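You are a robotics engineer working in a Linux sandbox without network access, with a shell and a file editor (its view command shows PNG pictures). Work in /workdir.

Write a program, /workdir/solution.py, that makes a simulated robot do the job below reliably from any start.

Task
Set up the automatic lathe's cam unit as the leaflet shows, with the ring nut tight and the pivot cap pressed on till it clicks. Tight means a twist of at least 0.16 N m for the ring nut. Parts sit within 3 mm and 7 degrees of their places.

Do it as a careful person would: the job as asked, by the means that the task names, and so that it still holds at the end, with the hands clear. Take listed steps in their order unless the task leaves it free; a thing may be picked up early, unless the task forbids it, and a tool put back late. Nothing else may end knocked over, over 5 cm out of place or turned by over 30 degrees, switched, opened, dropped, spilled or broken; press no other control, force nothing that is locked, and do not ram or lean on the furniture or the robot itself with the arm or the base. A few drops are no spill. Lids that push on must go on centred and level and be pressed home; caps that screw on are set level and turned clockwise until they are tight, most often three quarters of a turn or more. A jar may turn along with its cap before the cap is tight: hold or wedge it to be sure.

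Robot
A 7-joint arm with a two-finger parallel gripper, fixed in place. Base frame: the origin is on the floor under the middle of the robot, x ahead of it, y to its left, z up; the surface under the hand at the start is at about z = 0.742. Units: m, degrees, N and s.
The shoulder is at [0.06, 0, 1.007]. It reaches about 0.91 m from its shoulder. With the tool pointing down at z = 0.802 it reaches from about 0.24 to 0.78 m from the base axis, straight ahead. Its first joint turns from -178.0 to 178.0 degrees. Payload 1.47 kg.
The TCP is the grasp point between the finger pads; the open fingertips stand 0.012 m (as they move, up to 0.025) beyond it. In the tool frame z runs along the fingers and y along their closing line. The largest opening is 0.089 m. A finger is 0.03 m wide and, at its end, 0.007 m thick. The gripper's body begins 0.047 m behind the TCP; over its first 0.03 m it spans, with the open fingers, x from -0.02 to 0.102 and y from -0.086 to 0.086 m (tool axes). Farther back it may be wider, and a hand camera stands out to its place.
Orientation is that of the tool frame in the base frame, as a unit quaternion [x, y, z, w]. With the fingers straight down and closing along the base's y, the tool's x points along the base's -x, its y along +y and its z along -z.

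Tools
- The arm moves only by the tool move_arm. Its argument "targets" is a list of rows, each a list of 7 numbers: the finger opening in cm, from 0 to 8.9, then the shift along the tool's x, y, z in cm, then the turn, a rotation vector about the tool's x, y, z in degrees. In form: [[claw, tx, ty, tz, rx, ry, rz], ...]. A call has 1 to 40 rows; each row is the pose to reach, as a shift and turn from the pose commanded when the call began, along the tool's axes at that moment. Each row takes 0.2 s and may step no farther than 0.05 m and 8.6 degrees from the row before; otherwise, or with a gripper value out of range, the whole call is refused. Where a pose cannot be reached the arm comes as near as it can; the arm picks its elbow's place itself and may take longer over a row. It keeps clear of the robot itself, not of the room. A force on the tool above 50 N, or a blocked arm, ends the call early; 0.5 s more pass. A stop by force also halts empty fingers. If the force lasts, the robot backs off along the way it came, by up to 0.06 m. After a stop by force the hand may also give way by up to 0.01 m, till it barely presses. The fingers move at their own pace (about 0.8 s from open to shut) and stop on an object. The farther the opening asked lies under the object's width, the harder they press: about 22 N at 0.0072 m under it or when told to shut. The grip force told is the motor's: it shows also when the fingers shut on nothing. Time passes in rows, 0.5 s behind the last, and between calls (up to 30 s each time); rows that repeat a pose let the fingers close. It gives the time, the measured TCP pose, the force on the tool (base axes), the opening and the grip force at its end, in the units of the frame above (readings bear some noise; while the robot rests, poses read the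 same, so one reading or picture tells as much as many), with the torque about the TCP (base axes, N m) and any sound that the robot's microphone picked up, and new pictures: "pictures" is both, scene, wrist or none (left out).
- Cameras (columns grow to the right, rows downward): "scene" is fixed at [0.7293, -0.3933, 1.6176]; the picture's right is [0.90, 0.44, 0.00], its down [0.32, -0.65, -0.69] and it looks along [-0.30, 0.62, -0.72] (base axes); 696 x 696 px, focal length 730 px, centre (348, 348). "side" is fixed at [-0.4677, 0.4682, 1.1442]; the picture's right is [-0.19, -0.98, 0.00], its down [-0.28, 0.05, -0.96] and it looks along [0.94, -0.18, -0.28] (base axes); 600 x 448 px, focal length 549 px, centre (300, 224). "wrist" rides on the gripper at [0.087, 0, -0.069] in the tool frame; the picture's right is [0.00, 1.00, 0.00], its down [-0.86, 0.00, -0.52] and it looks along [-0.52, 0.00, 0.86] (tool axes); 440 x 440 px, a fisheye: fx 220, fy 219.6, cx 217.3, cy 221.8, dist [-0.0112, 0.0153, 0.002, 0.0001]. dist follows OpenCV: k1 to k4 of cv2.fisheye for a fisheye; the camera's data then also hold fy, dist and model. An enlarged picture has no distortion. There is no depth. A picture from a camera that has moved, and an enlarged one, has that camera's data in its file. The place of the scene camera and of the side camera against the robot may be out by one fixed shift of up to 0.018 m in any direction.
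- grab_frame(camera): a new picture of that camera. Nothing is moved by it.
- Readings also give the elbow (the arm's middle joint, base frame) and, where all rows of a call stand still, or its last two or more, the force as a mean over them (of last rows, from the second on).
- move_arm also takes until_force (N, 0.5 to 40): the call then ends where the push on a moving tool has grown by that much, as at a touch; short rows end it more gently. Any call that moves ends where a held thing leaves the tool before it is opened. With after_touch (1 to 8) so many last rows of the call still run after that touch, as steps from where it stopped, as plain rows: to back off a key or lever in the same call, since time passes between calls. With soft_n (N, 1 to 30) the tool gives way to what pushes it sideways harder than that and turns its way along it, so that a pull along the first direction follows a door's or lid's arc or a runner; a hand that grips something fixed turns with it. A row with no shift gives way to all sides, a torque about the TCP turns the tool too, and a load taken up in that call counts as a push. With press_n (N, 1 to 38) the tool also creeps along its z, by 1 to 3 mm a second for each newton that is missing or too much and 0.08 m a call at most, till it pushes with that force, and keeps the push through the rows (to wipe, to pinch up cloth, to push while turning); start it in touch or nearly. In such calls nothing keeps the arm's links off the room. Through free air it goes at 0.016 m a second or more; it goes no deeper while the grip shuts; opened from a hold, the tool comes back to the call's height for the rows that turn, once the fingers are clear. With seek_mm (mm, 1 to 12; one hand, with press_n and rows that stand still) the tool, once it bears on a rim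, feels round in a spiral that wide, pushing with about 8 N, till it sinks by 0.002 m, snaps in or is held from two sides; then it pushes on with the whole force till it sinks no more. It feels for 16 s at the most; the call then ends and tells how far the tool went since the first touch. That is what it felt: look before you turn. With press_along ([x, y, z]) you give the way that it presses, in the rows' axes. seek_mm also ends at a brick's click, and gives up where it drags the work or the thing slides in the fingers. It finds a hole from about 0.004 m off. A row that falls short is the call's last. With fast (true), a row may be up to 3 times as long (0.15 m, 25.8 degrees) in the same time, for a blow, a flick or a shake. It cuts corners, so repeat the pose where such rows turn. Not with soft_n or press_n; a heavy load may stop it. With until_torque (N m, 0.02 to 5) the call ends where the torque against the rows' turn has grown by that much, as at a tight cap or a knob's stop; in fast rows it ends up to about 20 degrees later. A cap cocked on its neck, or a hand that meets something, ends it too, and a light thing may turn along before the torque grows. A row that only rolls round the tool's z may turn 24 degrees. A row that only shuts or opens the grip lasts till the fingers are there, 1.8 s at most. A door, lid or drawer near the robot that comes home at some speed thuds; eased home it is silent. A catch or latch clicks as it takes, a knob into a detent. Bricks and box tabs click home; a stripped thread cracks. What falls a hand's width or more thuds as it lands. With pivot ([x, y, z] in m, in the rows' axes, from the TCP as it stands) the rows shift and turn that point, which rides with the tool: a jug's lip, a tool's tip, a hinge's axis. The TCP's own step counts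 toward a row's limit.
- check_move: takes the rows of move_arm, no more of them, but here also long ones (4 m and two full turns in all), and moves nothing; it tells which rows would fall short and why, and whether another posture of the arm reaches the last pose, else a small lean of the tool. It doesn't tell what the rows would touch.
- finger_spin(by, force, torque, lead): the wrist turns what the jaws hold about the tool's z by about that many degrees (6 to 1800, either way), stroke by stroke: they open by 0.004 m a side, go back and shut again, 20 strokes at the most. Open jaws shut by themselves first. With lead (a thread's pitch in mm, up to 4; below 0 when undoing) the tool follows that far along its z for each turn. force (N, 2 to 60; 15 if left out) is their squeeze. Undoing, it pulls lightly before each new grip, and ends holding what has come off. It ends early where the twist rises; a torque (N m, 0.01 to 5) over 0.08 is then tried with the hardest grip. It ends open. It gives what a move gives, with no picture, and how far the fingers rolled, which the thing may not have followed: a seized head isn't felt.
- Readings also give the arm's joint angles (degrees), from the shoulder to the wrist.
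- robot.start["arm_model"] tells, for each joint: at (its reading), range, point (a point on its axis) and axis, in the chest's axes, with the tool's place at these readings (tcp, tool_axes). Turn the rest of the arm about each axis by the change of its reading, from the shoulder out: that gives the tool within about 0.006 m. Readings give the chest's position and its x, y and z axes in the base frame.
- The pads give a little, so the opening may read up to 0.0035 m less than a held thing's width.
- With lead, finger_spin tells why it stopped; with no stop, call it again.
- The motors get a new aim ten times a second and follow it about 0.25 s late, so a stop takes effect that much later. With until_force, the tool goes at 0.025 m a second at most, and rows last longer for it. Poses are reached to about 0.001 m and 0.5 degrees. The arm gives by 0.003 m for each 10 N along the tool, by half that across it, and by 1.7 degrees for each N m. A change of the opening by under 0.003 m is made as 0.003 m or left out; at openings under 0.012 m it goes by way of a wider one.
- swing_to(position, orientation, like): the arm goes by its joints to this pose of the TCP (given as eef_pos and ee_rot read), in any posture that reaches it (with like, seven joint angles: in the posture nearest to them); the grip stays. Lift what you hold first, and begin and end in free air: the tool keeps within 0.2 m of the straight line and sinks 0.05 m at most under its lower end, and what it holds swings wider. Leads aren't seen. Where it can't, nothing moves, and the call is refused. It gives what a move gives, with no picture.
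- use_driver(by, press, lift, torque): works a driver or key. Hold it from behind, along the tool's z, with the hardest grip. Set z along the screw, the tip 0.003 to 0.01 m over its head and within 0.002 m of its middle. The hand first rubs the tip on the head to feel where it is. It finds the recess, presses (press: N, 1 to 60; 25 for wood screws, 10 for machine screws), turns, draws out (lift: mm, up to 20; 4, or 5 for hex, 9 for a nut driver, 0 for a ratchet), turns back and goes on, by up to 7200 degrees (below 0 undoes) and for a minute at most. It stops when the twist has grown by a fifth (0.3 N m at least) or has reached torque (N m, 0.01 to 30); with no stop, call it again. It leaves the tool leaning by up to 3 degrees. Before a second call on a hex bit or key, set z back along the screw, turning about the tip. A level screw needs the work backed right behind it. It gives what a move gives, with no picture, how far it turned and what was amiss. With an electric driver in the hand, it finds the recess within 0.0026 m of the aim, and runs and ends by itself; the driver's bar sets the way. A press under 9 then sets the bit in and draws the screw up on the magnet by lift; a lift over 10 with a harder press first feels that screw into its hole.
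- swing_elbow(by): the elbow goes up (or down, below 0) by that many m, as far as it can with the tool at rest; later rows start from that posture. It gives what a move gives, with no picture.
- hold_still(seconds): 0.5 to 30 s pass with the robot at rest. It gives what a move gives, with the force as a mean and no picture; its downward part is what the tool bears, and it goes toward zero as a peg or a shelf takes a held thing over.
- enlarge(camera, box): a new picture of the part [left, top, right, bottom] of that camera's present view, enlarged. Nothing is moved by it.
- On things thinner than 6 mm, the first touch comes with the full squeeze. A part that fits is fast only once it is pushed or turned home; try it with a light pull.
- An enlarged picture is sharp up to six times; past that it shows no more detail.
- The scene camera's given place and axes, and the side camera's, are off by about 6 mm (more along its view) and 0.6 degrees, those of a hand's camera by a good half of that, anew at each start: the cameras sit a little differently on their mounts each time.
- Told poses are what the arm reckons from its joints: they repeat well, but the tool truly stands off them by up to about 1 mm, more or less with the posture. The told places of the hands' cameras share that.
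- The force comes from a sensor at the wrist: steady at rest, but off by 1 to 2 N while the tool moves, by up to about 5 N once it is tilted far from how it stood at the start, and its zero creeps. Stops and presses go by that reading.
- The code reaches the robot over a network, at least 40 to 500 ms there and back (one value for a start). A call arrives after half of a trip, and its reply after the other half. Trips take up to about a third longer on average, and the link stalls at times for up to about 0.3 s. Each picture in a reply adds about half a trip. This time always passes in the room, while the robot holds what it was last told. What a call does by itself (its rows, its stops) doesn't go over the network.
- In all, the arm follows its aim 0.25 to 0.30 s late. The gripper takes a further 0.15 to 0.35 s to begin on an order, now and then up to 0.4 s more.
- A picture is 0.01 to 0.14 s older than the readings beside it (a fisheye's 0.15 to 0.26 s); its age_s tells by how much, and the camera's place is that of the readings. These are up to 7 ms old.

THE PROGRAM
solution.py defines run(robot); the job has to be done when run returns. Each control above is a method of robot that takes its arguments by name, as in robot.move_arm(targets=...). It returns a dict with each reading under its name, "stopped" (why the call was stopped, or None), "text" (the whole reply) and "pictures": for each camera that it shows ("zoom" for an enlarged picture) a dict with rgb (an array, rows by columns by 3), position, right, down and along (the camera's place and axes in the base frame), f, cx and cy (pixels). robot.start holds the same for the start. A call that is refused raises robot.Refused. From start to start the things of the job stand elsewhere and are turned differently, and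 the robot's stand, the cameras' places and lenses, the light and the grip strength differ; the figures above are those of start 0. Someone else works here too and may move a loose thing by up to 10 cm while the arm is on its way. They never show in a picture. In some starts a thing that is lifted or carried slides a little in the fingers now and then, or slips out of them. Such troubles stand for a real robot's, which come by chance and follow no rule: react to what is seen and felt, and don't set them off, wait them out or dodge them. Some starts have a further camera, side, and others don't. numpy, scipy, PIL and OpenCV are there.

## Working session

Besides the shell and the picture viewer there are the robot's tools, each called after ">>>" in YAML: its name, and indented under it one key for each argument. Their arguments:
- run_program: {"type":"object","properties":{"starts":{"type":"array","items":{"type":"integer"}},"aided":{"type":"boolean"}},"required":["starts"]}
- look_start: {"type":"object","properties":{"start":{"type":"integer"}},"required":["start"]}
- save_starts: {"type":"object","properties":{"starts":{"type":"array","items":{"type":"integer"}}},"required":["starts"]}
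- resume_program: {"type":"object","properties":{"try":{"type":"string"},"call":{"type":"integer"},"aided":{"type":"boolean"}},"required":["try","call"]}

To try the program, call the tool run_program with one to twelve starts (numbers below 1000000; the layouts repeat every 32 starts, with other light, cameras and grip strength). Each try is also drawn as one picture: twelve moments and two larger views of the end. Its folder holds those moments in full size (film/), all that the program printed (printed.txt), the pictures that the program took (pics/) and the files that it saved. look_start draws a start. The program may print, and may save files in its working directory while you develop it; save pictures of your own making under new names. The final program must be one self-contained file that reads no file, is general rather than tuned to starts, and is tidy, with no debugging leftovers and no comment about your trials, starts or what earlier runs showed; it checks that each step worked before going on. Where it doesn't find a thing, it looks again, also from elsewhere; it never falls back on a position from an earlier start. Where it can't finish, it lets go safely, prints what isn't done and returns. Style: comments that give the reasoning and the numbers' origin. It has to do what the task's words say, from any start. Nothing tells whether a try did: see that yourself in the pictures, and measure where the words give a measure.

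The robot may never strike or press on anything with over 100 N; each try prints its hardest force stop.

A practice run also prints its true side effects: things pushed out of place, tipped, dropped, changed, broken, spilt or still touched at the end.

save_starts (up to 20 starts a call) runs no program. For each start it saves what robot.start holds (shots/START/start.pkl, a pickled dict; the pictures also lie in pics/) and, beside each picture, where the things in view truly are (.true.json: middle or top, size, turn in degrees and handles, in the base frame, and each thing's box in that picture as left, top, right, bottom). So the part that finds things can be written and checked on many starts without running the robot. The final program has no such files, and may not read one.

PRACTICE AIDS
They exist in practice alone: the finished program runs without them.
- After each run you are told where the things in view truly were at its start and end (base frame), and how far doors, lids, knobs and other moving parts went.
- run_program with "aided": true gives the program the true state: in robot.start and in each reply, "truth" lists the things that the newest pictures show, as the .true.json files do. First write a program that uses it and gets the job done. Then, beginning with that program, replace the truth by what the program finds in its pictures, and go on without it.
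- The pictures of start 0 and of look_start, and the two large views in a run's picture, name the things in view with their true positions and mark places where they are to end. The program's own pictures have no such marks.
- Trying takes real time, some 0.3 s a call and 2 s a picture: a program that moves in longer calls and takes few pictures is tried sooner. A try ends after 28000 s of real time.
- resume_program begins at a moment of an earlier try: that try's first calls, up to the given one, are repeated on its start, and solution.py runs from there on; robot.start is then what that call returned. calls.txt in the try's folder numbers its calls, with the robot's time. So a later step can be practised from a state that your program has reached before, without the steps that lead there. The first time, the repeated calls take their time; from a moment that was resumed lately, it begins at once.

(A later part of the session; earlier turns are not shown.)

```bash
cd /workdir && cat src/d_bench.py src/e_arm.py
```

```text
# ---------------------------------------------------------------- the bench from above

class Plan:
    """A hand camera picture laid out on a level plane, one pixel to the millimetre."""

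    def __init__(self, view, middle, half, z):
        self.corner = np.array([middle[0] - half, middle[1] - half, z])
        x, y = np.meshgrid(np.arange(2 * half), np.arange(2 * half))
        points = self.corner + np.dstack([x, y, 0 * x])
        pixels = view.project(points)
        # The gripper's white shell fills the picture's foot and shows the colour cast.
        white = np.median(view.rgb[385:420, 150:290], axis=(0, 1))
        self.rgb = np.clip(view.sample(pixels) * white.mean() / white, 0, 255)
        # The open fingertips reach up to row 255; the lens goes dark 225 from its centre.
        self.seen = (view.shows(pixels) & (pixels[..., 1] < 245)
                     & (np.linalg.norm(pixels - view.centre, axis=-1) < 220))
        self.seen[[0, -1]] = self.seen[:, [0, -1]] = False

    def point(self, pixels):
        return self.corner + np.insert(np.asarray(pixels, float), 2, 0, axis=-1)


def blobs(mask, least):
    """The pixels (column, row) of each connected patch with at least that area."""
    count, index, stats, _ = cv2.connectedComponentsWithStats(mask.astype(np.uint8))
    return [np.argwhere(index == k)[:, ::-1] for k in range(1, count)
            if stats[k, cv2.CC_STAT_AREA] >= least]


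def share_of(mask, pixels):
    return mask[pixels[:, 1], pixels[:, 0]].mean()


def disc(size):
    return cv2.getStructuringElement(cv2.MORPH_ELLIPSE, (size, size))


def oblong(pixels):
    """Middle, length, width and direction of the tightest rectangle."""
    middle, (a, b), angle = cv2.minAreaRect(pixels.astype(np.float32))
    return (middle, a, b, angle) if a >= b else (middle, b, a, angle + 90)


def label_guesses(plan):
    """Middle and direction of the three places that look most like the plate's label, a
    pale strip of 65 x 14 on a darker ground."""
    # Closing wipes out the label's lettering.
    pale = cv2.morphologyEx(plan.rgb.min(axis=2), cv2.MORPH_CLOSE, disc(9))[::2, ::2]
    x, y = np.meshgrid(np.arange(-44, 45, 2), np.arange(-44, 45, 2))
    angles, scores = np.arange(0, 180, 3), []
    for cos, sin, _ in map(toward, angles):
        inside = np.minimum(34 - np.abs(x * cos + y * sin), 7.5 - np.abs(y * cos - x * sin))
        scores.append(cv2.matchTemplate(np.pad(pale, 22, "edge"), np.float32(inside.clip(-1, 1)),
                                        cv2.TM_CCOEFF_NORMED))
    scores = np.array(scores) * plan.seen[::2, ::2]
    for _ in range(3):
        k, row, col = np.unravel_index(scores.argmax(), scores.shape)
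        yield plan.point((2 * col, 2 * row)), angles[k]
        scores[:, max(row - 20, 0):row + 20, max(col - 20, 0):col + 20] = 0


def filled(mask):
    outlines, _ = cv2.findContours(mask.astype(np.uint8), cv2.RETR_EXTERNAL,
                                   cv2.CHAIN_APPROX_SIMPLE)
    return cv2.drawContours(np.zeros(mask.shape, np.uint8), outlines, -1, 1, -1) > 0


def grown(mask, by):
    return cv2.dilate(mask.astype(np.uint8), disc(2 * by + 1)) > 0


def opened(mask, size):
    return cv2.morphologyEx(mask.astype(np.uint8), cv2.MORPH_OPEN, disc(size)) > 0


def closed(mask, size):
    return cv2.morphologyEx(mask.astype(np.uint8), cv2.MORPH_CLOSE, disc(size)) > 0


# The parts by their hue; a cam on its back shows only grey steel.
REDDISH, YELLOWISH, GREYISH = (RED, CAP), (WHEEL, YELLOW, SPACER), (NUT, LEVER, RED, YELLOW, BLUE)


@dataclass(eq=False)
class Sighting:
    kinds: tuple            # what it can be by its hue
    part: Part              # which of them by its size; None if that doesn't tell
    pose: np.ndarray        # the middle and direction of its patch, on the bench
    points: np.ndarray      # its patch
    core: np.ndarray        # where the patch is thickest


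class BenchLook(Plan):
    """What one wide picture shows on the green bench and plate. It goes by hue, which
    shadows and sheen change little: log(green / red) is about 0.3 on the bench, 0 on black
    and grey parts, -0.2 on brass and yellow, -0.55 on the orange cap, -0.8 on the red hub."""

    def __init__(self, view, unit):
        self.eye, self.unit = view.eye, unit
        # Most of what shows of the parts lies about 10 above the bench.
        super().__init__(view, view.eye, 300, unit.bench + 10)
        red, green, blue = np.moveaxis(np.log(cv2.GaussianBlur(self.rgb, (0, 0), 1.2) + 6), 2, 0)
        greenish = self.seen & (green - red > 0.12) & (green - blue > 0.05)
        if not greenish.any():
            raise Retry("the bench is not in view")
        self.warm = (green - red < 0.1) & (red - blue > 0.55)
        self.bluish = (blue - green > 0.25) & (blue - red > 0.5)
        self.redness = (red - green) / np.maximum(red - blue, 0.1)
        self.paleness = red - np.median(red[greenish])
        other = self.seen & (self.bluish | (green - red < np.median((green - red)[greenish]) / 2))

        # The unit's markings are known by their paleness too, as a part may lie on them.
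        pale = closed((self.paleness > 0.25) & ~self.warm, 7)
        markings = self.shadow_of(unit.markings, 4) & grown(pale, 2)
        self.covered = self.shadow_of(unit.pieces, 3)
        other &= ~self.covered & ~markings
        # Floor and leaflet are far larger than any heap of parts.
        self.beyond = self.mask_of(blobs(other, 9000))
        self.top = filled(self.mask_of(sorted(blobs(self.seen & ~self.beyond, 1), key=len)[-1:]))
        # A part that has rolled up to one of them shows as a bulge in its border.
        bulges = self.beyond & ~opened(filled(self.beyond), 61) & ~grown(pale, 2)
        bulges = self.mask_of(p for p in blobs(opened(bulges, 7), 150)
                              if oblong(p)[1] < 125 and share_of(grown(self.top, 2), p) > 0.05)
        # Stains on the bench are under 80 square mm, and glints on edges under 3 wide.
        self.things = bulges | self.mask_of(blobs(opened(other, 3) & self.top, 80))
        self.sightings = self.sort_out()

    def mask_of(self, patches):
        mask = np.zeros_like(self.seen)
        for pixels in patches:
            mask[pixels[:, 1], pixels[:, 0]] = True
        return mask

    def pixels_of(self, points):
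        """Where points at any height appear in the plan."""
        sight = points - self.eye
        flat = self.eye + sight * (self.corner[2] - self.eye[2]) / sight[..., 2:]
        return np.rint((flat - self.corner)[..., :2]).astype(np.int32)

    def points_of(self, mask, z):
        """A mask's pixels as points, were they at height z."""
        flat = self.point(np.argwhere(mask)[:, ::-1])
        return self.eye + (flat - self.eye) * (z - self.eye[2]) / (self.corner[2] - self.eye[2])

    def shadow_of(self, pieces, margin):
        """The mask of all that these convex pieces cover."""
        mask = np.zeros(self.seen.shape, np.uint8)
        for corners in pieces:
            cv2.fillConvexPoly(mask, cv2.convexHull(self.pixels_of(corners)), 1)
        return grown(mask, margin)

    def read(self, mask, points):
        """A mask's values where these points appear; false outside the plan."""
        pixels = np.clip(self.pixels_of(points) + 1, 0, len(mask) + 1)
        return np.pad(mask, 1)[pixels[..., 1], pixels[..., 0]]

    def patches(self, mask, least):
        """Of each patch that is wholly in view: its pixels, length and width (unscaled)."""
        rim = grown(~self.seen, 3)
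        for pixels in blobs(filled(closed(mask, 5)), least):
            if not share_of(rim, pixels):
                yield pixels, *(np.array(oblong(pixels)[1:3]) / self.unit.scale)

    def sighting(self, kinds, part, pixels):
        middle, _, _, angle = oblong(pixels)
        pose = at_height(make_pose(self.point(middle), angle), self.unit.bench)
        depth = cv2.distanceTransform(np.uint8(self.mask_of([pixels])), cv2.DIST_L2, 5)
        points = self.point(pixels)
        core = points[np.argmax(depth[pixels[:, 1], pixels[:, 0]] - apart(points, pose) / 15)]
        # The size of a patch tells nothing where the unit may cover some of it.
        return Sighting(kinds, None if share_of(grown(self.covered, 2), pixels) else part,
                        pose, points, core)

    def sort_out(self):
        """The coloured parts by hue and width, then what is left by its size."""
        found = [((BLUE,), BLUE, p) for p, _, _ in self.patches(self.things & self.bluish, 250)]
        for pixels, _, width in self.patches(self.things & self.warm, 150):
            # Redness is at most 0.3 on brass and yellow, at least 0.37 on orange and red.
            if share_of(self.redness > 0.33, pixels) > 0.5:
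                found.append((REDDISH, CAP if width < 24.5 else RED, pixels))
            else:
                part = SPACER if width < 24.5 else YELLOW if width < 42 else WHEEL
                found.append((YELLOWISH, part, pixels))
        rest = self.things.copy()
        for _, part, pixels in found:
            # A cam's grey disc reaches up to 21 beyond its hub.
            rest &= ~grown(self.mask_of([pixels]), 25 if part in (RED, YELLOW, BLUE) else 4)
        for pixels, length, width in self.patches(rest, 150):
            lever, nut = length > 80 and width < 36, length < 44 and width > 26
            found.append((GREYISH, LEVER if lever else NUT if nut else None, pixels))
        return [self.sighting(*patch) for patch in found]

    def paper_border(self):
        """Bench points that touch something large and pale."""
        paper = grown(self.beyond & (self.paleness > 0.3), 10)
        return self.points_of(self.top & grown(self.beyond, 3) & paper, self.unit.bench)


class BenchMap:
    """What the looks so far have shown: where things lie and where the bench is bare."""
    CELL = 3

    def __init__(self, unit):
        # The bench within the arm's reach, in the unit's frame.
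        x, y = np.meshgrid(np.arange(-440, 500, self.CELL), np.arange(-320, 220, self.CELL))
        self.points = placed(np.dstack([x, y, 0 * x]), at_height(unit.pose, unit.bench))
        self.plate = unit.over_plate(self.points)
        self.bare, self.taken = np.zeros_like(self.plate), np.zeros_like(self.plate)
        self.sightings = []

    def update(self, look):
        seen = look.read(look.seen & ~look.covered, self.points)
        self.bare[seen] = look.read(look.top & ~look.things, self.points)[seen]
        self.taken[seen] = look.read(look.things, self.points)[seen]
        unsure = grown(~look.seen | look.covered, 12)
        self.sightings = [new for new in look.sightings
                          if apart(self.points, new.pose).min() < self.CELL] + [
            old for old in self.sightings
            if not look.read(~unsure, old.points).all()
            and all(apart(old.pose, new.pose) > 15 for new in look.sightings)]

    def clear(self, points):
        """Note that the thing with these points has been taken up."""
        self.taken[self.taken] = apart_from_all(self.points[self.taken], points) > 8
        self.sightings = [s for s in self.sightings if apart(points, s.core).min() > 16]

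    def free_spots(self, radius):
        """Points with that much bare bench round them, and how much there is."""
        free = self.CELL * distance_transform_edt(np.pad(self.bare & ~self.plate, 1))[1:-1, 1:-1]
        return self.points[free > radius], free[free > radius]


def leaflet_points(border, unit):
    """Points all over the leaflet's face, from the longest straight stretch of the paper's
    border behind the unit. Its easel leans it back by 35 degrees; 32 is on the safe side."""
    border = border[(border - unit[:3]) @ toward(unit[3] + 90) > 50]
    foot, back = border[:0], None
    for angle in unit[3] + np.arange(50, 130, 0.5) if len(border) else ():
        depth = border @ toward(angle)
        counts, bins = np.histogram(depth, np.arange(depth.min(), depth.max() + 6, 3))
        on_line = border[np.abs(depth - bins[counts.argmax()] - 1.5) < 3]
        if len(on_line) > len(foot):
            foot, back = on_line, toward(angle)
    if len(foot) < 200:
        return np.zeros((0, 3))
    side, middle = np.cross(back, UP), foot.mean(0)
    ends = (foot - middle) @ side
    return np.array([middle + s * side + h * (UP + back * np.tan(np.radians(32)))
                     for s in np.arange(ends.min() - 10, ends.max() + 20, 10)
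                     for h in (0, 8, 16, 24, *range(35, 290, 15))])


# ---------------------------------------------------------------- the arm

# The hand's frame is the tool's turned over: x toward the camera, y along the closing line,
# z from the TCP toward the wrist. So its pitch and roll are 0 with the fingers down, and a
# pitch above 0 lowers the camera.
TURNED_OVER = np.array([1.0, -1.0, -1.0])
CAMERA = np.array([87.0, 0.0, 69.0])
OPEN = 89.0
WRIST_LIMIT = 140.0     # the last joint ends at 175; beyond 140 the elbow starts to wander


def tip_length(gap):
    """How far the fingertips stand beyond the TCP (measured by touching the bench)."""
    return float(np.interp(gap, [20, 30, 38, 45, 60, 89], [24.8, 24.4, 23.8, 23.1, 20.6, 11.8]))


def hand_boxes(gap):
    """The hand as boxes, measured in pictures: x from and to, half width, lower end."""
    tips, half = -tip_length(gap), gap / 2
    return [(-15, 15, half + 7, tips), (-8, 8, half + 13, tips + 8),             # pads, backing
            (-13, 13, half + 32, tips + 40), (-13, 13, half + 47, tips + 55),    # finger links
            (-28, 28, 52, 47), (0, 112, 18, 50), (-60, 0, 52, 85)]       # body, camera, plug


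def hand_corners(gap):
    return np.vstack([block((x0, x1), (-half, half), [z]) for x0, x1, half, z in hand_boxes(gap)])


def clearance(points, hand, gap):
    """The least distance of points from the hand and its way in; below 0 inside it."""
    x, y, z = ((points - hand[:3]) @ axes_of(hand)).T
    out = np.array([[np.maximum(x0 - x, x - x1), np.abs(y) - half, low - z]
                    for x0, x1, half, low in hand_boxes(gap)])
    distances = np.linalg.norm(np.maximum(out, 0), axis=1) + np.minimum(out.max(1), 0)
    return distances.min(initial=np.inf)


def hand_at(point, width, yaw, pitch=0.0, shift=0.0):
    """The hand's pose for closing on a thing of that width, with the pads' lowest corner as
    high as the point and their middle `shift` from it toward the camera."""
    x, _, z = axes_of(make_pose(point, yaw, pitch)).T
    tips = point + shift * x + (15 * abs(x[2]) - shift * x[2]) * UP
    return make_pose(tips + tip_length(width) * z, yaw, pitch)


class Arm:
    """Moves in the base frame. The joints stick by about half a millimetre, so the commanded
    pose, the aim, is kept here rather than taken from the readings."""

    def __init__(self, robot):
        self.robot = robot
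        self.reading = start = robot.start
        self.lens = start["pictures"]["wrist"]
        self.mount = np.zeros(6)
        self.heard = []
        self.opening = min(OPEN, self.gap)
        model, chest = start["arm_model"], np.array(start["chest axes"])
        self.start_angles = np.array(model["at"])
        self.joint_points = 1000 * (start["chest position"] + np.array(model["point"]) @ chest)
        self.joint_axes = np.array(model["axis"]) @ chest
        self.shoulder = self.joint_points[0]
        self.aim = self.start_pose = self.pose

    @property
    def gap(self):
        return 1000 * self.reading["finger_gap"]

    @property
    def pose(self):
        """The hand's measured pose."""
        return pose_from(1000 * np.array(self.reading["eef_pos"]),
                         Rotation.from_quat(self.reading["ee_rot"]).as_matrix() * TURNED_OVER)

    def holds(self):
        """Grips are asked 12 too narrow, of which the pads give up to 3.5."""
        return self.gap > self.opening + 2.5

    def has_heard(self, sound):
        return any(sound in line for line in self.heard)

    def bearing(self, point):
        return heading(point[:2] - self.shoulder[:2])

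    def radius(self, point):
        return apart(point, self.shoulder)

    def wrist_angle(self, hand):
        """The last joint's angle with the hand at this place and yaw."""
        return wrap(self.bearing(hand) - hand[3])

    def with_wrist_at(self, hand, angle):
        return moved(hand, yaw=self.wrist_angle(hand) - angle)

    def forward(self, angles):
        position, axes = self.start_pose[:3], axes_of(self.start_pose)
        for k in reversed(range(7)):
            change = turn(self.joint_axes[k] * (angles[k] - self.start_angles[k]))
            position = change @ (position - self.joint_points[k]) + self.joint_points[k]
            axes = change @ axes
        return position, axes

    def posture(self, hand):
        """Joint angles for a pose with the elbow straight up (third joint at 0)."""
        def errors(angles):
            at, axes = self.forward(np.insert(angles, 2, 0))
            return np.concatenate([at - hand[:3], 200 * (axes - axes_of(hand)).ravel()])

        guess = [self.bearing(hand), 20, 90, 0, 65, self.wrist_angle(hand)]
        return np.insert(least_squares(errors, guess, method="lm").x, 2, 0)

    def reaches(self, hand):
        """From the arm's model: the wrist's middle lies 247 behind the TCP and 76 aside, and
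        at most 649 from the shoulder; 12 less keeps the elbow bent."""
        span = placed(self.shoulder, inverse(hand)) - 247 * UP
        return 220 < np.hypot(span[2], np.hypot(*span[:2]) - 76) < 637

    def way(self, start, goal, step):
        """Poses along the straight way, within a row's limits of each other; the wrist turns
        the way round that its joint allows."""
        change = goal - start
        change[3] = (wrap(self.bearing(goal) - self.bearing(start))
                     + self.wrist_angle(start) - self.wrist_angle(goal))
        count = np.ceil(max(1, np.linalg.norm(change[:3]) / step, np.linalg.norm(change[3:]) / 8))
        return [start + k / count * change for k in np.arange(1, count + 1)]

    def call(self, control, **arguments):
        self.reading = getattr(self.robot, control)(**arguments)
        self.heard += [line for line in self.reading["text"].splitlines() if "heard" in line]

    def send(self, poses, **options):
        axes = axes_of(self.aim)
        rows = [[self.opening / 10, *((pose - self.aim)[:3] @ axes * TURNED_OVER / 10).tolist(),
                 *(rotvec_of(axes.T @ axes_of(pose)) * TURNED_OVER).tolist()] for pose in poses]
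        self.call("move_arm", targets=rows, **options)

    def move(self, *goals, step=35.0, **options):
        """Go straight from pose to pose. False if the move was stopped or fell short."""
        poses = [pose for start, goal in zip((self.aim, *goals), goals)
                 for pose in self.way(start, goal, step)]
        # 20 rows turn less than half a turn, which keeps the rotation vectors unambiguous.
        for first in range(0, len(poses), 20):
            batch = poses[first:first + 20]
            self.send(batch, **options)
            if self.reading["stopped"] or np.linalg.norm((self.pose - batch[-1])[:3]) > 8:
                self.note_stop(batch[-1])
                return False
            self.aim = batch[-1]
        return True

    def note_stop(self, goal):
        """After a stop on a straight way the aim lies on it, as far along as the hand got."""
        way, done = goal - self.aim, (self.pose - self.aim)[:3]
        way = way * (way[:3] @ done) / max(way[:3] @ way[:3], 1e-9)
        straight = np.linalg.norm((goal - self.aim)[3:]) < 0.5
        self.aim = self.aim + way if straight and np.linalg.norm(way[:3] - done) < 3 else self.pose

    def to_height(self, z, **options):
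        return self.move(at_height(self.aim, z), **options)

    def push(self, shift):
        """Shift the aim while the hand bears on something, and give the force."""
        goal = moved(self.aim, shift)
        self.send([goal])
        self.aim = self.pose if self.reading["stopped"] else goal
        return np.array(self.reading["wrist_force"])

    def swing(self, hand):
        """Go by the joints, elbow up. This also makes the aim exactly known."""
        self.call("swing_to", position=(hand[:3] / 1000).tolist(),
                  orientation=Rotation.from_matrix(axes_of(hand) * TURNED_OVER).as_quat().tolist(),
                  like=self.posture(hand).tolist())
        self.aim = self.pose if self.reading["stopped"] else hand

    def grip(self, opening):
        self.opening = float(np.clip(opening, 0, OPEN))
        self.send([self.aim] * 2)

    def rest(self):
        """Let the arm settle (a picture is up to 0.26 s old) and give the mean force."""
        self.call("hold_still", seconds=0.5)
        return np.array(self.reading["mean force"])

    def wide_view(self):
        self.rest()
        return View(self.robot.grab_frame(camera="wrist")["pictures"]["wrist"], self.mount)

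    def close_view(self, point, radius):
        """An enlarged picture of the ball round a point."""
        self.rest()
        # The camera rides on the hand, so the start's camera data serve for aiming.
        lens = View(self.lens, self.mount)
        point = placed(placed(point[:3], inverse(self.pose)), self.start_pose)
        # Pictures get no sharper beyond 6 times.
        half = np.clip(lens.focal[0] * radius / np.linalg.norm(point - lens.eye),
                       lens.size[0] / 12, lens.size[0] / 3)
        middle = np.clip(lens.project(point), half, lens.size - half)
        box = np.rint([*(middle - half), *(middle + half)]).astype(int).tolist()
        return View(self.robot.enlarge(camera="wrist", box=box)["pictures"]["zoom"], self.mount)
```

```bash
cd /workdir && cat src/f_scout.py
```

```text
# ---------------------------------------------------------------- finding things

TRAVEL = 155.0          # the TCP over the bench: the hand then clears all that stands on it
LOOSE_HEIGHT = 19.0     # of the tallest part on the bench, the cap
# Where to look at the bench from, in the unit's frame: x, y and the camera's side. The
# first four see most of it.
STATIONS = [(-180, -50, 180), (45, -50, 180), (45, -50, 0), (270, -50, 0),
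            (340, 70, 45), (45, 70, 90), (-260, 70, 135), (-360, -110, 180),
            (45, -200, 180), (45, -200, 0), (440, -110, 0)]
# A model in the right pose has 0.7 or more of its wires on edges, in a wrong one up to 0.6.
GOOD_FIT = 0.62


def first_sight_of_unit(arm, scene):
    """Look for the plate's label, first where the scene camera is aimed."""
    plate = BENCH_GUESS + PLATE_THICKNESS
    aim = scene.eye + scene.axes[:, 2] * (BENCH_GUESS - scene.eye[2]) / scene.axes[2, 2]
    for aside in (0, 20, -20, 45, -45):
        bearing = arm.bearing(aim) + aside
        spot = np.array([*arm.shoulder[:2], BENCH_GUESS]) + 400 * toward(bearing)
        arm.swing(make_pose(spot + 230 * UP, bearing, -25))
        plan = Plan(arm.wide_view(), spot + 150 * toward(bearing), 300, plate)
        for middle, angle in label_guesses(plan):
            view = arm.close_view(middle, 90)
            guesses = [(make_pose(middle - s * turn(a * UP) @ LABEL_MIDDLE, a), s)
                       for a in (angle, angle + 180) for s in (0.88, 0.94, 1.0, 1.06, 1.12)]
            pose, share, scale = best_fit((*fit_markings(view, guess, s, 6), s)
                                          for guess, s in guesses)
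            # The label alone, as when it is taken the wrong way round, makes up 0.71.
            if share > 0.85:
                ratio = (plate - view.eye[2]) / (pose[2] - view.eye[2])
                at = view.eye + ratio * (pose[:3] - view.eye)
                return view, make_pose(at, pose[3]), scale * ratio
    raise Failure("the cam unit is nowhere to be seen")


def measure_unit(arm, scene):
    """Views with the hand turned and pitched both ways tell the camera's mount error from
    the plate's place."""
    view, pose, scale = first_sight_of_unit(arm, scene)
    sightings = [(view, pose)]
    for at, side, pitch in (((45, -90, 150), 90, -10), ((45, -55, 150), 0, -20),
                            ((45, -55, 140), 0, 15), ((45, -55, 140), 180, 15),
                            ((45, -55, 150), 180, -20)):
        arm.move(make_pose(placed(at, pose), pose[3] + side, pitch))
        view = arm.close_view(placed(MARKINGS_MIDDLE, pose, scale), 75)
        seen, share = fit_markings(view, pose, scale, 25)
        if share > GOOD_FIT:
            sightings.append((view, seen))
    pose, scale, arm.mount, miss = calibrate(sightings, scale)
    if len(sightings) < 5 or miss > 0.5:
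        raise Failure("the views of the cam unit don't agree")
    return Unit(pose, scale)


class Scout:
    """Takes the hand camera to where it can tell a part's pose."""

    def __init__(self, arm, unit):
        self.arm, self.unit, self.map = arm, unit, BenchMap(unit)
        self.visits = []        # the places where the present part has been sought
        self.leaflet = np.zeros((0, 3))
        border = [self.look_from(station).paper_border() for station in STATIONS[:4]]
        self.leaflet = leaflet_points(np.vstack(border), unit.pose)

    def fixed_points(self, *without):
        """Points on the leaflet, on the plate and on all that stands on it, but these rods."""
        return np.vstack([self.leaflet, *(points for rod, group in self.unit.points.items()
                                          if rod not in without for points in group)])

    def obstacles(self, own):
        """Points on all that is near a loose thing, given by its own points."""
        loose = self.map.points[self.map.taken] + LOOSE_HEIGHT * UP
        # Blur and slant make a thing's patch up to 7 larger than the thing.
        points = np.vstack([loose[apart_from_all(loose, own) > 8], self.fixed_points()])
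        return points[apart(points, own.mean(0)) < 200]

    def hover(self, point, yaw, height=TRAVEL):
        """Go over a point, fingers down, as near as the arm and the leaflet allow."""
        arm, hand = self.arm, at_height(make_pose(point[:3], yaw), self.unit.bench + height)
        hand = arm.with_wrist_at(hand, np.clip(arm.wrist_angle(hand), -125, 125))
        while arm.radius(hand) > 400 and (not arm.reaches(hand)
                                          or clearance(self.leaflet, hand, OPEN) < 15):
            hand = moved(hand, -5 * toward(arm.bearing(hand)))
        arm.opening = OPEN
        arm.move(hand)

    def look(self):
        look = BenchLook(self.arm.wide_view(), self.unit)
        self.map.update(look)
        return look

    def look_from(self, station):
        x, y, side = station
        self.hover(placed((x, y, 0), self.unit.pose), self.unit.pose[3] + side, 215)
        return self.look()

    def look_around(self):
        """Look to both sides of the hand, as after a part has fallen."""
        at = self.arm.aim
        for side in sorted((90, -90), key=lambda a: abs(a + self.arm.wrist_angle(at))):
            self.hover(at, self.arm.bearing(at) + side, 215)
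            self.look()

    def doubt(self, part, sighting):
        """How little a sighting promises: 0 if it looks like the part, 1 if it might be it,
        3 if it looks like another one; each earlier visit to its place adds 1."""
        looks = 0 if sighting.part is part else 1 if sighting.part is None else 3
        # Whatever has fallen onto the plate is in the way and comes first.
        return (looks + sum(apart(sighting.pose, at) < 10 for at in self.visits)
                - 2 * self.unit.over_plate(sighting.core))

    def find(self, part, loose_parts):
        """A sighting of the part and its pose; no pose if it doesn't lie flat on the bench."""
        arm, stations = self.arm, list(STATIONS)
        for _ in range(3 * len(STATIONS)):
            lead = min((s for s in self.map.sightings if part in s.kinds), default=None,
                       key=lambda s: (self.doubt(part, s), apart(s.pose, arm.aim)))
            if stations and (lead is None or self.doubt(part, lead) > 2):
                stations.sort(key=lambda s: apart(self.unit.place((*s[:2], 0)), arm.aim))
                self.look_from(stations.pop(0))
                continue
            if lead is None:
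                break
            # It may have been moved since: look again, with the camera right over it.
            yaw = arm.bearing(lead.pose)
            self.hover(lead.pose[:3] - 50 * toward(yaw), yaw)
            self.map.sightings.remove(lead)
            near = [s for s in self.look().sightings if apart(s.pose, lead.pose) < 25
                    and part in s.kinds and s.part in (part, None, lead.part)]
            if not near:
                continue
            sighting = min(near, key=lambda s: apart(s.pose, lead.pose))
            self.visits.append(sighting.pose)
            kinds = [part] if sighting.part is part else set(sighting.kinds) & set(loose_parts)
            pose, share, kind = self.examine(sighting, kinds, yaw)
            if share > GOOD_FIT and kind is part:
                return sighting, pose
            if share <= GOOD_FIT and sighting.part in (part, None):
                return sighting, None
        raise Failure(f"the {part.name} is nowhere to be seen")

    def examine(self, sighting, kinds, yaw):
        """The best of these parts' fits; a slanting view tells best which way up one lies."""
        self.hover(sighting.pose[:3] + 45 * toward(yaw), yaw)
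        view = self.arm.close_view(sighting.pose[:3] + 8 * UP, max(k.span for k in kinds) + 14)
        return best_fit((*fit_resting(view, kind, sighting.pose, self.unit.scale, 14), kind)
                        for kind in kinds)

    def pose_between_fingers(self, part, expected, doubt):
        """The pose and share of a part that the pads flank or hold."""
        arm, scale = self.arm, self.unit.scale
        view = arm.close_view(expected[:3] + 5 * UP, part.span + 12)
        to_hand = inverse(arm.pose)
        model = part.model(scale, lambda p: np.abs(placed(p, to_hand)[:, 1]) > arm.gap / 2)
        fits = [refine(view, model, expected, scale, doubt)]
        guesses = [moved(expected, z * UP, a) for z in range(-8, 7, 2) if abs(z) <= 3 * doubt[2]
                   for a in ((0,) if part.round else (-4, 0, 4))]
        pose, share = fit_near(view, model, guesses, scale, 8, doubt)
        # That it has stayed in place is the likelier case.
        pose, share = (pose, share) if share > fits[0][1] + 0.05 else fits[0]
        if part.round:
            pose = compose(pose, make_pose(0 * UP, expected[3] - pose[3]))
        return pose, share

    def pose_on_rod(self, part, rod):
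        """The pose of a part on its rod, seated or caught higher up; None if it isn't there."""
        arm, unit, seat = self.arm, self.unit, self.unit.seat(rod)
        # From in front of the plate neither stack hides the other.
        yaw = unit.pose[3] + (0 if arm.wrist_angle(arm.aim) > 0 else 180)
        self.hover(placed((25, -140, 0), unit.pose) - 60 * toward(yaw), yaw)

        def behind_rod(points):
            ahead, aside, _ = ((points - seat[:3]) @ turn(heading(view.eye - seat[:3]) * UP)).T
            return (ahead < 0) & (np.abs(aside) < rod.radius + 1)

        model = part.model(unit.scale, behind_rod)
        room = unit.place(rod.tip)[2] - seat[2]
        for top, yaws in ((0, [0]), (room, [0] if part.round else range(0, 360, 6))):
            view = arm.close_view(seat[:3] + (10 + top / 2) * UP, part.span + 10 + top / 2)
            guesses = [moved(seat, z * UP, a) for z in np.arange(0, top + 1, 2) for a in yaws]
            # The rod holds it to half a mm, which makes the picture tell its height.
            pose, share = fit_near(view, model, guesses, unit.scale, 4 if top else 0,
                                   LOOSE if top else np.array([0.3, 0.3, 2, 5, 1, 1]))
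            if share > GOOD_FIT:
                return pose
        return None
```

```bash
cd /workdir && cat src/g_job.py
```

```text
# ---------------------------------------------------------------- choosing a grip

PLAY = 14.0             # how much wider than a thing the fingers are as they come down on it
# Pitches of the hand, each with a shift of the pads (see hand_at).
STRAIGHT = [(0, shift) for shift in (0, -4, 4, -8, 8)]
SLANTING = [(pitch, -9 * np.sign(pitch)) for pitch in range(-45, 46, 5) if pitch]
CAMERA_LOW = 35.0       # the pitch at which the camera is 7 over the bench with the pads on it


@dataclass(eq=False)
class Grip:
    hand: np.ndarray
    width: float
    fuss: float         # upright, centred grips across the narrowest side are the surest


def grips_on(points, at, yaws, stances):
    """Grips on a thing, given by its points, with the pads round `at` and no lower."""
    for yaw in yaws:
        x, y, z = placed(points, inverse(make_pose(at, yaw))).T
        y = y[(np.abs(x) < 17) & (z > 0)]
        middle, width = at + (y.max() + y.min()) / 2 * toward(yaw + 90), np.ptp(y)
        for pitch, shift in stances if width < OPEN - PLAY else ():
            yield Grip(hand_at(middle, width, yaw, pitch, shift), width,
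                       width / 2 + (abs(pitch) / 5 if pitch else abs(shift) / 2.5))


def merit(arm, grip, obstacles):
    """Above 0 if the arm can take this grip and keep clear; the more room, the higher."""
    wrist = abs(arm.wrist_angle(grip.hand))
    if wrist > WRIST_LIMIT or not arm.reaches(moved(grip.hand, 125 * UP)):
        return -np.inf
    free = clearance(obstacles, grip.hand, grip.width + PLAY)
    return free - 1.5 if free < 1.5 else 60 + min(free, 8) - wrist / 100 - grip.fuss


def best_grip(arm, grips, obstacles, least=0.0):
    merits = {grip: merit(arm, grip, obstacles) for grip in grips}
    return max((grip for grip in merits if merits[grip] > least), key=merits.get, default=None)


def upright(pose):
    return axes_of(pose)[2, 2] > 0.7


# ---------------------------------------------------------------- the job

STEPS = [(WHEEL, SHAFT), (RED, SHAFT), (YELLOW, SHAFT), (BLUE, SHAFT), (NUT, SHAFT),
         (SPACER, POST), (LEVER, POST), (LEVER, POST), (LEVER, POST), (CAP, POST)]
ATTEMPTS = 16           # at each step; moving a part into the open or turning it up is one
ALL_ROUND = np.arange(0, 360, 10)
# Shifts and turns to try where a part catches on a rim: the chamfers take up half a mm.
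NUDGES = [(0 * UP, 0.0)] * 2 + [(r * toward(a + 40 * r), twist * (-1) ** k)
                                for r, twist in ((0.7, 0.0), (0.7, 1.5), (1.4, 0.0), (2.1, 0.0))
                                for k, a in enumerate((0, 180, 60, 240, 120, 300))]


class Job:
    def __init__(self, arm, unit):
        self.arm, self.unit, self.scout = arm, unit, Scout(arm, unit)
        self.load = None        # points on what the fingers hold, in the hand's frame
        self.at_rod = False     # whether the present attempt has got as far as the rod

    # ------------------------------------------------------------ planning

    def points_on(self, part, pose):
        return placed(part.points, pose, self.unit.scale)

    def grip_point(self, part, pose):
        """Upright parts are held by the hub; others round their middle, 2 over the bench."""
        if upright(pose):
            return placed(part.hold * UP, pose, self.unit.scale)
        return at_height(compose(pose, make_pose(part.height / 2 * UP, 0)), self.unit.bench + 2)[:3]

    def seating_grip(self, part, pose, rod, obstacles):
        """The best straight grip that also suits the seat, and the seat; None if there is none."""
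        arm, fixed = self.arm, self.scout.fixed_points(rod)
        yaws = pose[3] + (np.array([0, 180]) if part is LEVER else ALL_ROUND)
        grips = grips_on(self.points_on(part, pose), self.grip_point(part, pose), yaws, STRAIGHT)
        seats = [self.unit.seat(rod)]
        if part.round:
            grips = filter(None, [best_grip(arm, grips, obstacles)])
            seats = [moved(seats[0], yaw=a) for a in ALL_ROUND]
        merits = {}
        for grip in grips:
            for k, seat in enumerate(seats):
                there = replace(grip, hand=compose(seat, compose(inverse(pose), grip.hand)))
                merits[grip, k] = min(merit(arm, grip, obstacles), merit(arm, there, fixed))
        grip, k = max(merits, key=merits.get, default=(None, 0))
        return (grip, seats[k]) if merits.get((grip, k), 0) > 0 else None

    def turning_grip(self, part, pose, obstacles):
        """The best grip from which a tipped part can be turned up; None if there is none."""
        on_side = abs(axes_of(pose)[2, 2]) < 0.7
        if on_side and part is LEVER:
            yaws, stance = pose[3] + np.array([0, 180]), (0, 0)
        elif on_side:
            # The camera goes to the part's top end, and the spacer's ends are alike.
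            top = heading(axes_of(pose)[:, 2])
            yaws, stance = [top, top + 180 * (part is SPACER)], (CAMERA_LOW, 0)
        else:
            yaws, stance = pose[3] + ALL_ROUND, (CAMERA_LOW, 0 if part.round else -5)
        grips = grips_on(self.points_on(part, pose), self.grip_point(part, pose), yaws, [stance])
        return best_grip(self.arm, grips, obstacles)

    def any_grip(self, points, places, yaw):
        """The best grip at one of these places. It may be tight, as the way down is felt."""
        grips = [grip for at in places
                 for grip in grips_on(points, at, yaw + ALL_ROUND, STRAIGHT + SLANTING)]
        grip = best_grip(self.arm, grips, self.scout.obstacles(points), least=-6)
        if grip is None:
            raise Retry("the hand can't get at it")
        return grip

    # ------------------------------------------------------------ handling

    def approach(self, grip):
        arm = self.arm
        arm.opening = grip.width + PLAY
        top = max(self.unit.bench + TRAVEL, grip.hand[2] + 30)
        if not (arm.move(at_height(grip.hand, top))
                and arm.move(moved(grip.hand, 30 * UP), step=15)):
            raise Retry("the way to it is blocked")

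    def close_on(self, grip, points):
        arm = self.arm
        if not arm.move(grip.hand, step=3, until_force=5):
            # The fingers have met something, and they grow longer as they close.
            arm.to_height(arm.pose[2] + 2.5)
        arm.grip(grip.width - 12)
        self.check_grip()
        self.load = placed(points, inverse(arm.pose))
        self.scout.map.clear(points)

    def check_grip(self):
        if not self.arm.holds():
            raise Retry("it is not in the fingers")

    def let_go(self, by=8):
        """Open, draw back along the fingers and rise; the swing puts the elbow up again."""
        arm = self.arm
        self.load = None
        arm.grip(arm.gap + by)
        back = compose(arm.aim, make_pose(30 * UP, 0))
        top = max(self.unit.bench + TRAVEL, back[2])
        arm.move(back, at_height(back, top), step=15)
        if np.abs(arm.aim[4:]).max() > 5:
            arm.move(make_pose(arm.aim[:3], arm.aim[3]))

    def lifted(self, hand, fixed):
        """A pose raised or lowered till hand and load keep 10 from all under them."""
        load = placed(self.load, hand)
        under = fixed[apart_from_all(fixed, load) < 14, 2]
        top = under.max(initial=self.unit.bench + LOOSE_HEIGHT)
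        hand = moved(hand, (top + 10 - load[:, 2].min()) * UP)
        while hand[2] < self.unit.bench + TRAVEL and clearance(fixed, hand, self.arm.gap) < 10:
            hand = moved(hand, 5 * UP)
        return hand

    def carry(self, goal):
        """Take the load over to a pose of the hand, no higher than the way calls for: what
        slips out then doesn't fall far."""
        arm, fixed = self.arm, self.scout.fixed_points()
        way = [arm.aim, *arm.way(arm.aim, at_height(goal, arm.aim[2]), 20)]
        needed = np.array([self.lifted(hand, fixed)[2] for hand in way])
        # Climb by 25 a row and be up one row early, as the arm cuts corners.
        rows = np.arange(len(way))
        heights = (needed - 25 * np.maximum(np.abs(rows - rows[:, None]) - 1, 0)).max(1)
        free = heights[0] < arm.aim[2] + 3 or arm.to_height(heights[0], step=5, until_force=15)
        free = free and arm.move(*map(at_height, way[1:], heights[1:]))
        self.check_grip()
        if not free:
            raise Retry("the way is blocked")

    def carry_into_the_open(self, rod, wrist_angles, suits=lambda hand: True):
        """Take the load over bare bench near a rod, with the wrist at one of these angles
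        (None: as it is), if possible so that the hand's pose suits."""
        arm, unit = self.arm, self.unit
        load = placed(self.load, arm.aim)
        size = apart(load, load.mean(0)).max()
        spots, free = self.scout.map.free_spots(size + 10)
        cost = ((apart(spots, arm.aim) + 2 * apart(spots, unit.place(rod.tip))) / 15
                - np.minimum(free, size + 30)
                + np.maximum(np.abs(arm.radius(spots) - 530) - 130, 0)     # easy reach
                + np.maximum(110 - apart_from_all(spots, self.scout.leaflet), 0))
        hands = []
        while len(hands) < 120 and np.isfinite(cost).any():
            spot = spots[cost.argmin()]
            cost[apart(spots, spot) < 25] = np.inf
            for angle in wrist_angles:
                hand = arm.with_wrist_at(make_pose(spot, *arm.aim[3:]),
                                         arm.wrist_angle(arm.aim) if angle is None else angle)
                load = placed(self.load, hand)
                hands.append(moved(hand, spot - [*load.mean(0)[:2], load[:, 2].min()]))
        if not hands:
            raise Retry("no bare bench is in sight")
        hand = next(filter(suits, hands), None)
        self.carry(hands[0] if hand is None else hand)
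        return hand is not None

    def lowest(self, hand, *things):
        """A pose raised or lowered till these points in the hand's frame touch the bench."""
        return moved(hand, (self.unit.bench - placed(np.vstack(things), hand)[:, 2].min()) * UP)

    def set_down(self):
        arm = self.arm
        if arm.move(moved(self.lowest(arm.aim, self.load), 6 * UP), step=3, until_force=4):
            arm.move(self.lowest(arm.aim, hand_corners(arm.gap)), step=1, until_force=4)
        pose = at_height(arm.aim, self.unit.bench)
        self.let_go()
        self.scout.hover(pose[:3] - 50 * toward(arm.aim[3]), arm.aim[3])
        self.scout.look()

    def turn_up(self, part, pose, rod):
        """Turn a tipped part in the fingers toward upright, and let it go over the bench.
        Round parts get a quarter turn at a time. Flat ones fall onto their foot from 60
        degrees short of it, which the hand gives between its two limits of pitch."""
        arm, scout, wider = self.arm, self.scout, 20
        sideways = axes_of(pose)[:, 2] @ axes_of(arm.aim)[:, 1]
        if abs(sideways) > 0.7:
            tilt = (0, 50 * np.sign(sideways))
        else:
            tilt = (CAMERA_LOW - (90 if part.round else 120), 0)
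        corners = (self.load, hand_corners(arm.gap), hand_corners(arm.gap + wider))
        fixed = scout.fixed_points()
        loose = scout.map.points[scout.map.taken] + LOOSE_HEIGHT * UP

        def tilted(hand):
            return moved(self.lowest(make_pose(hand[:3], hand[3], *tilt), *corners), 2 * UP)

        def suits(hand):
            # The wrist and the forearm, which are 50 in radius, come down low as well.
            wrist = placed(247 * UP, tilted(hand))
            forearm = wrist - np.outer((0, 70, 140), toward(arm.bearing(wrist)))
            near = np.vstack([fixed, loose[apart(loose, hand) < 200]])
            return (apart_from_all(forearm, fixed).min() > 90 and arm.reaches(tilted(hand))
                    and apart(wrist, self.unit.place(POST.tip)) < 450
                    and clearance(fixed, moved(hand, 25 * UP), arm.gap) > 10
                    and clearance(near, tilted(hand), arm.gap + wider) > 10)

        # With the hand pitched to the side, not outward, the wrist stays above the hand.
        if not self.carry_into_the_open(rod, (90, -90) if tilt[0] else (0,), suits):
            self.set_down()
            return
        way = arm.way(arm.aim, tilted(arm.aim), 20)
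        if not arm.move(*(moved(self.lowest(hand, *corners), 25 * UP) for hand in way)):
            raise Retry("it couldn't be turned up")
        arm.move(way[-1], step=3, until_force=6)
        self.let_go(wider)
        scout.look_around()

    # ------------------------------------------------------------ assembling

    def fetch(self, part, rod, loose_parts):
        """Pick a part up the way that it can be seated, and give its pose in the hand and
        its seat. If it doesn't lie so, put it better and give None."""
        arm, scout = self.arm, self.scout
        sighting, pose = scout.find(part, loose_parts)
        if pose is None:
            # It lies on the plate or leans on something: take its patch for its shape.
            levels = self.unit.bench, self.unit.pose[2]
            flat = sighting.points[::3] * [1, 1, 0]
            points = np.vstack([flat + levels[0] * UP, flat + (levels[1] + LOOSE_HEIGHT) * UP])
            places = [np.array([*sighting.core[:2], z + 2]) for z in levels]
            grip = self.any_grip(points, places, sighting.pose[3])
            self.approach(grip)
            self.close_on(grip, points)
            self.carry_into_the_open(rod, [None])
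            return self.set_down()

        def plan_for(pose):
            obstacles = scout.obstacles(self.points_on(part, pose))
            if upright(pose):
                return self.seating_grip(part, pose, rod, obstacles)
            return self.turning_grip(part, pose, obstacles)

        plan, points = plan_for(pose), self.points_on(part, pose)
        if plan and upright(pose):
            return self.pick(part, pose, plan[0]), plan[1]
        # 4 higher up, the pads clear a lever's arm and may take its hub from any side.
        places = self.grip_point(part, pose) + np.outer((0, 4)[:1 + (part is LEVER)], UP)
        grip = plan or self.any_grip(points, places, pose[3])
        self.approach(grip)
        self.close_on(grip, points)
        if plan:
            return self.turn_up(part, pose, rod)
        held = compose(inverse(arm.pose), pose)
        self.carry_into_the_open(rod, (None, 0, 90, -90), lambda at: plan_for(compose(at, held)))
        return self.set_down()

    def pick(self, part, pose, grip):
        """Grip an upright part, with a last look on the way down. Gives its pose in the hand."""
        self.approach(grip)
        seen, share = self.scout.pose_between_fingers(part, pose, LYING)
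        if share < 0.45:
            raise Retry("it is no longer where it was")
        hand = moved(grip.hand, seen[:3] - pose[:3], wrap(seen[3] - pose[3]))
        self.close_on(replace(grip, hand=hand), self.points_on(part, seen))
        seen, _ = self.scout.pose_between_fingers(part, seen, LYING)
        return self.in_hand(seen)

    def in_hand(self, pose):
        """A pose in the hand's frame. Tilts under 1.5 are within the fits' scatter."""
        held = compose(inverse(self.arm.pose), pose)
        return held if np.hypot(*held[4:]) > 1.5 else make_pose(held[:3], held[3])

    def held_now(self, part, held):
        """A held part's pose in the hand by a new look, as it may have slid."""
        pose, share = self.scout.pose_between_fingers(part, compose(self.arm.pose, held), LOOSE)
        self.check_grip()
        now = self.in_hand(pose)
        if share < 0.45:
            return held
        if abs(now[2] - held[2]) < 1.5:
            # So small a change in depth is the picture's error, along its line of sight.
            sight = now[:3] - CAMERA
            now = moved(now, sight * (held[2] - now[2]) / sight[2])
        return now

    def thread(self, part, held, rod, seat):
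        """Lower a held part from over its rod as far as it goes. False if it won't go on."""
        arm, tip = self.arm, self.unit.place(rod.tip)[2]
        # The nut drops 3 to 4 onto its thread; the others are past all rims 6 over the seat.
        enough, goal = (tip - 2, tip - 5) if part is NUT else (seat[2] + 8, seat[2] + 6)
        for k, (shift, twist) in enumerate(NUDGES):
            if k:
                arm.to_height(arm.pose[2] + 3)
                held = self.held_now(part, held) if k % 6 == 1 else held
            hand = compose(moved(at_height(seat, goal), shift, twist), inverse(held))
            if k:
                arm.move(at_height(hand, arm.aim[2]))
            arm.move(hand, step=2, until_force=6)
            self.check_grip()
            if compose(arm.pose, held)[2] < enough:
                break
        else:
            return False
        if part is not NUT:
            # The gripper's body must stay over the tip: a low part may drop the last bit.
            arm.to_height(max(hand[2] - 9, tip - 46), step=1, until_force=4)
        return True

    def put_on(self, part, rod, caught, loose_parts):
        """Take a part from the bench, or from where it has caught on its rod, down to its
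        seat. False if it has been put back on the bench instead."""
        arm = self.arm
        if caught is None:
            fetched = self.fetch(part, rod, loose_parts)
            if fetched is None:
                return False
            first, seat = fetched
            # Turn the hand and check the grip while still low, beside the plate.
            self.carry_into_the_open(rod, [arm.wrist_angle(compose(seat, inverse(first)))])
            held = self.held_now(part, first)
            depth = -held[2] - tip_length(arm.gap) - part.hold * self.unit.scale
            if max(abs(depth), apart(held, first), np.hypot(*held[4:])) > 3:
                self.set_down()
                return False
        else:
            plan = self.seating_grip(part, caught, rod, self.scout.fixed_points(rod))
            if plan is None:
                raise Failure(f"the hand can't get at the {part.name} on its rod")
            held, seat = self.pick(part, caught, plan[0]), plan[1]
        self.at_rod = True
        self.carry(compose(seat, inverse(held)))
        if not self.thread(part, held, rod, seat):
            self.carry_into_the_open(rod, [None])
            self.set_down()
            return False
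        return True

    def tighten(self, seat, foot):
        """Run the nut down from that height till the twist is 0.25 N m: safely over the
        0.16 asked. Its thread's pitch is 1.5, so it takes about seven turns."""
        arm, width = self.arm, 2 * NUT.span * self.unit.scale
        # The wrist starts from -70, which leaves it room for the strokes.
        home = arm.with_wrist_at(hand_at(self.grip_point(NUT, seat), width, 0), -70)
        start = moved(home, (foot - seat[2]) * UP)
        arm.grip(width + 8)
        arm.move(at_height(start, arm.aim[2]), start, step=15)
        for _ in range(8):
            arm.call("finger_spin", by=720, force=15, torque=0.25, lead=1.5)
            stop, arm.aim = arm.reading["stopped"], arm.pose
            if stop and "torque asked" in stop and arm.pose[2] < home[2] + 4:
                return
            if stop:
                # Stiff this high up, it may be cocked: give it a turn back.
                arm.call("finger_spin", by=-360, force=15, lead=-1.5)
                arm.aim = arm.pose
            if arm.pose[2] < home[2]:
                # The hand follows the pitch even if the nut doesn't; keep it off the cam.
                arm.move(home)
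        raise Retry("it doesn't come tight")

    def press_cap(self, seat):
        """Press on the cap's top with shut fingers, as they would slide down its sides."""
        arm = self.arm
        top = arm.with_wrist_at(hand_at(seat[:3] + CAP.height * self.unit.scale * UP, 0, 0),
                                arm.wrist_angle(arm.aim))
        arm.grip(arm.gap + 8)
        arm.move(at_height(top, max(top[2] + 10, arm.aim[2])), step=15)
        arm.grip(0)
        arm.move(moved(top, 10 * UP), step=15)
        arm.move(moved(top, 3 * UP), step=3, until_force=6)
        zero, force = arm.rest(), np.zeros(3)
        # A step adds 3.5 N; push fits take up to 35. The arm gives sideways under the
        # push, by 0.2 mm for each newton that it then feels there.
        while not arm.has_heard("snap"):
            if force[2] > 42 or arm.aim[2] < top[2] - 40 or arm.pose[2] < top[2] - 6:
                raise Retry("it doesn't click")
            force = arm.push(np.array([*0.2 * force[:2], -2])) - zero
        arm.move(moved(top, 8 * UP), step=5)

    def sits(self, part, pose, seat, within):
        """Whether a part is that near its seat; 5 degrees is inside the 7 that are allowed."""
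        return pose is not None and (np.linalg.norm(pose[:3] - seat[:3]) < within
                                     and (part.round or abs(wrap(pose[3] - seat[3])) < 5))

    def do_step(self, part, rod, loose_parts):
        """Seat a part and make it fast, and see that it sits."""
        arm, scout, seat = self.arm, self.scout, self.unit.seat(rod)
        scout.visits, arm.heard, seen = [], [], None
        # The nut rests 12 over its seat before it is turned, the cap 2 before it is pressed.
        slack = 13.5 if part is NUT else 4.0 if part is CAP else 2.5
        for _ in range(ATTEMPTS):
            self.at_rod = seen is not None
            try:
                # This puts the elbow up again and starts the aim afresh.
                arm.swing(make_pose(arm.aim[:3] + 10 * UP, arm.aim[3]))
                on = self.sits(part, seen, seat, slack)
                done = on or self.put_on(part, rod, seen, loose_parts)
                if done and part is NUT:
                    self.tighten(seat, seen[2] if on else seat[2] + 11)
                if done and part is CAP:
                    self.press_cap(seat)
                if done:
                    self.let_go()
            except Retry as why:
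                print(f"{part.name}: {why}; trying again")
                self.let_go()
                scout.look_around()
                done = False
            seen = scout.pose_on_rod(part, rod) if self.at_rod else None
            if done and self.sits(part, seen, seat, 2.5):
                self.unit.add(part, rod)
                return
        raise Failure(f"the {part.name} won't go on")


def run(robot):
    arm, steps = Arm(robot), list(STEPS)
    job = Job(arm, measure_unit(arm, View(robot.start["pictures"]["scene"])))
    while steps:
        job.do_step(*steps[0], [part for part, _ in steps])
        steps.pop(0)
```

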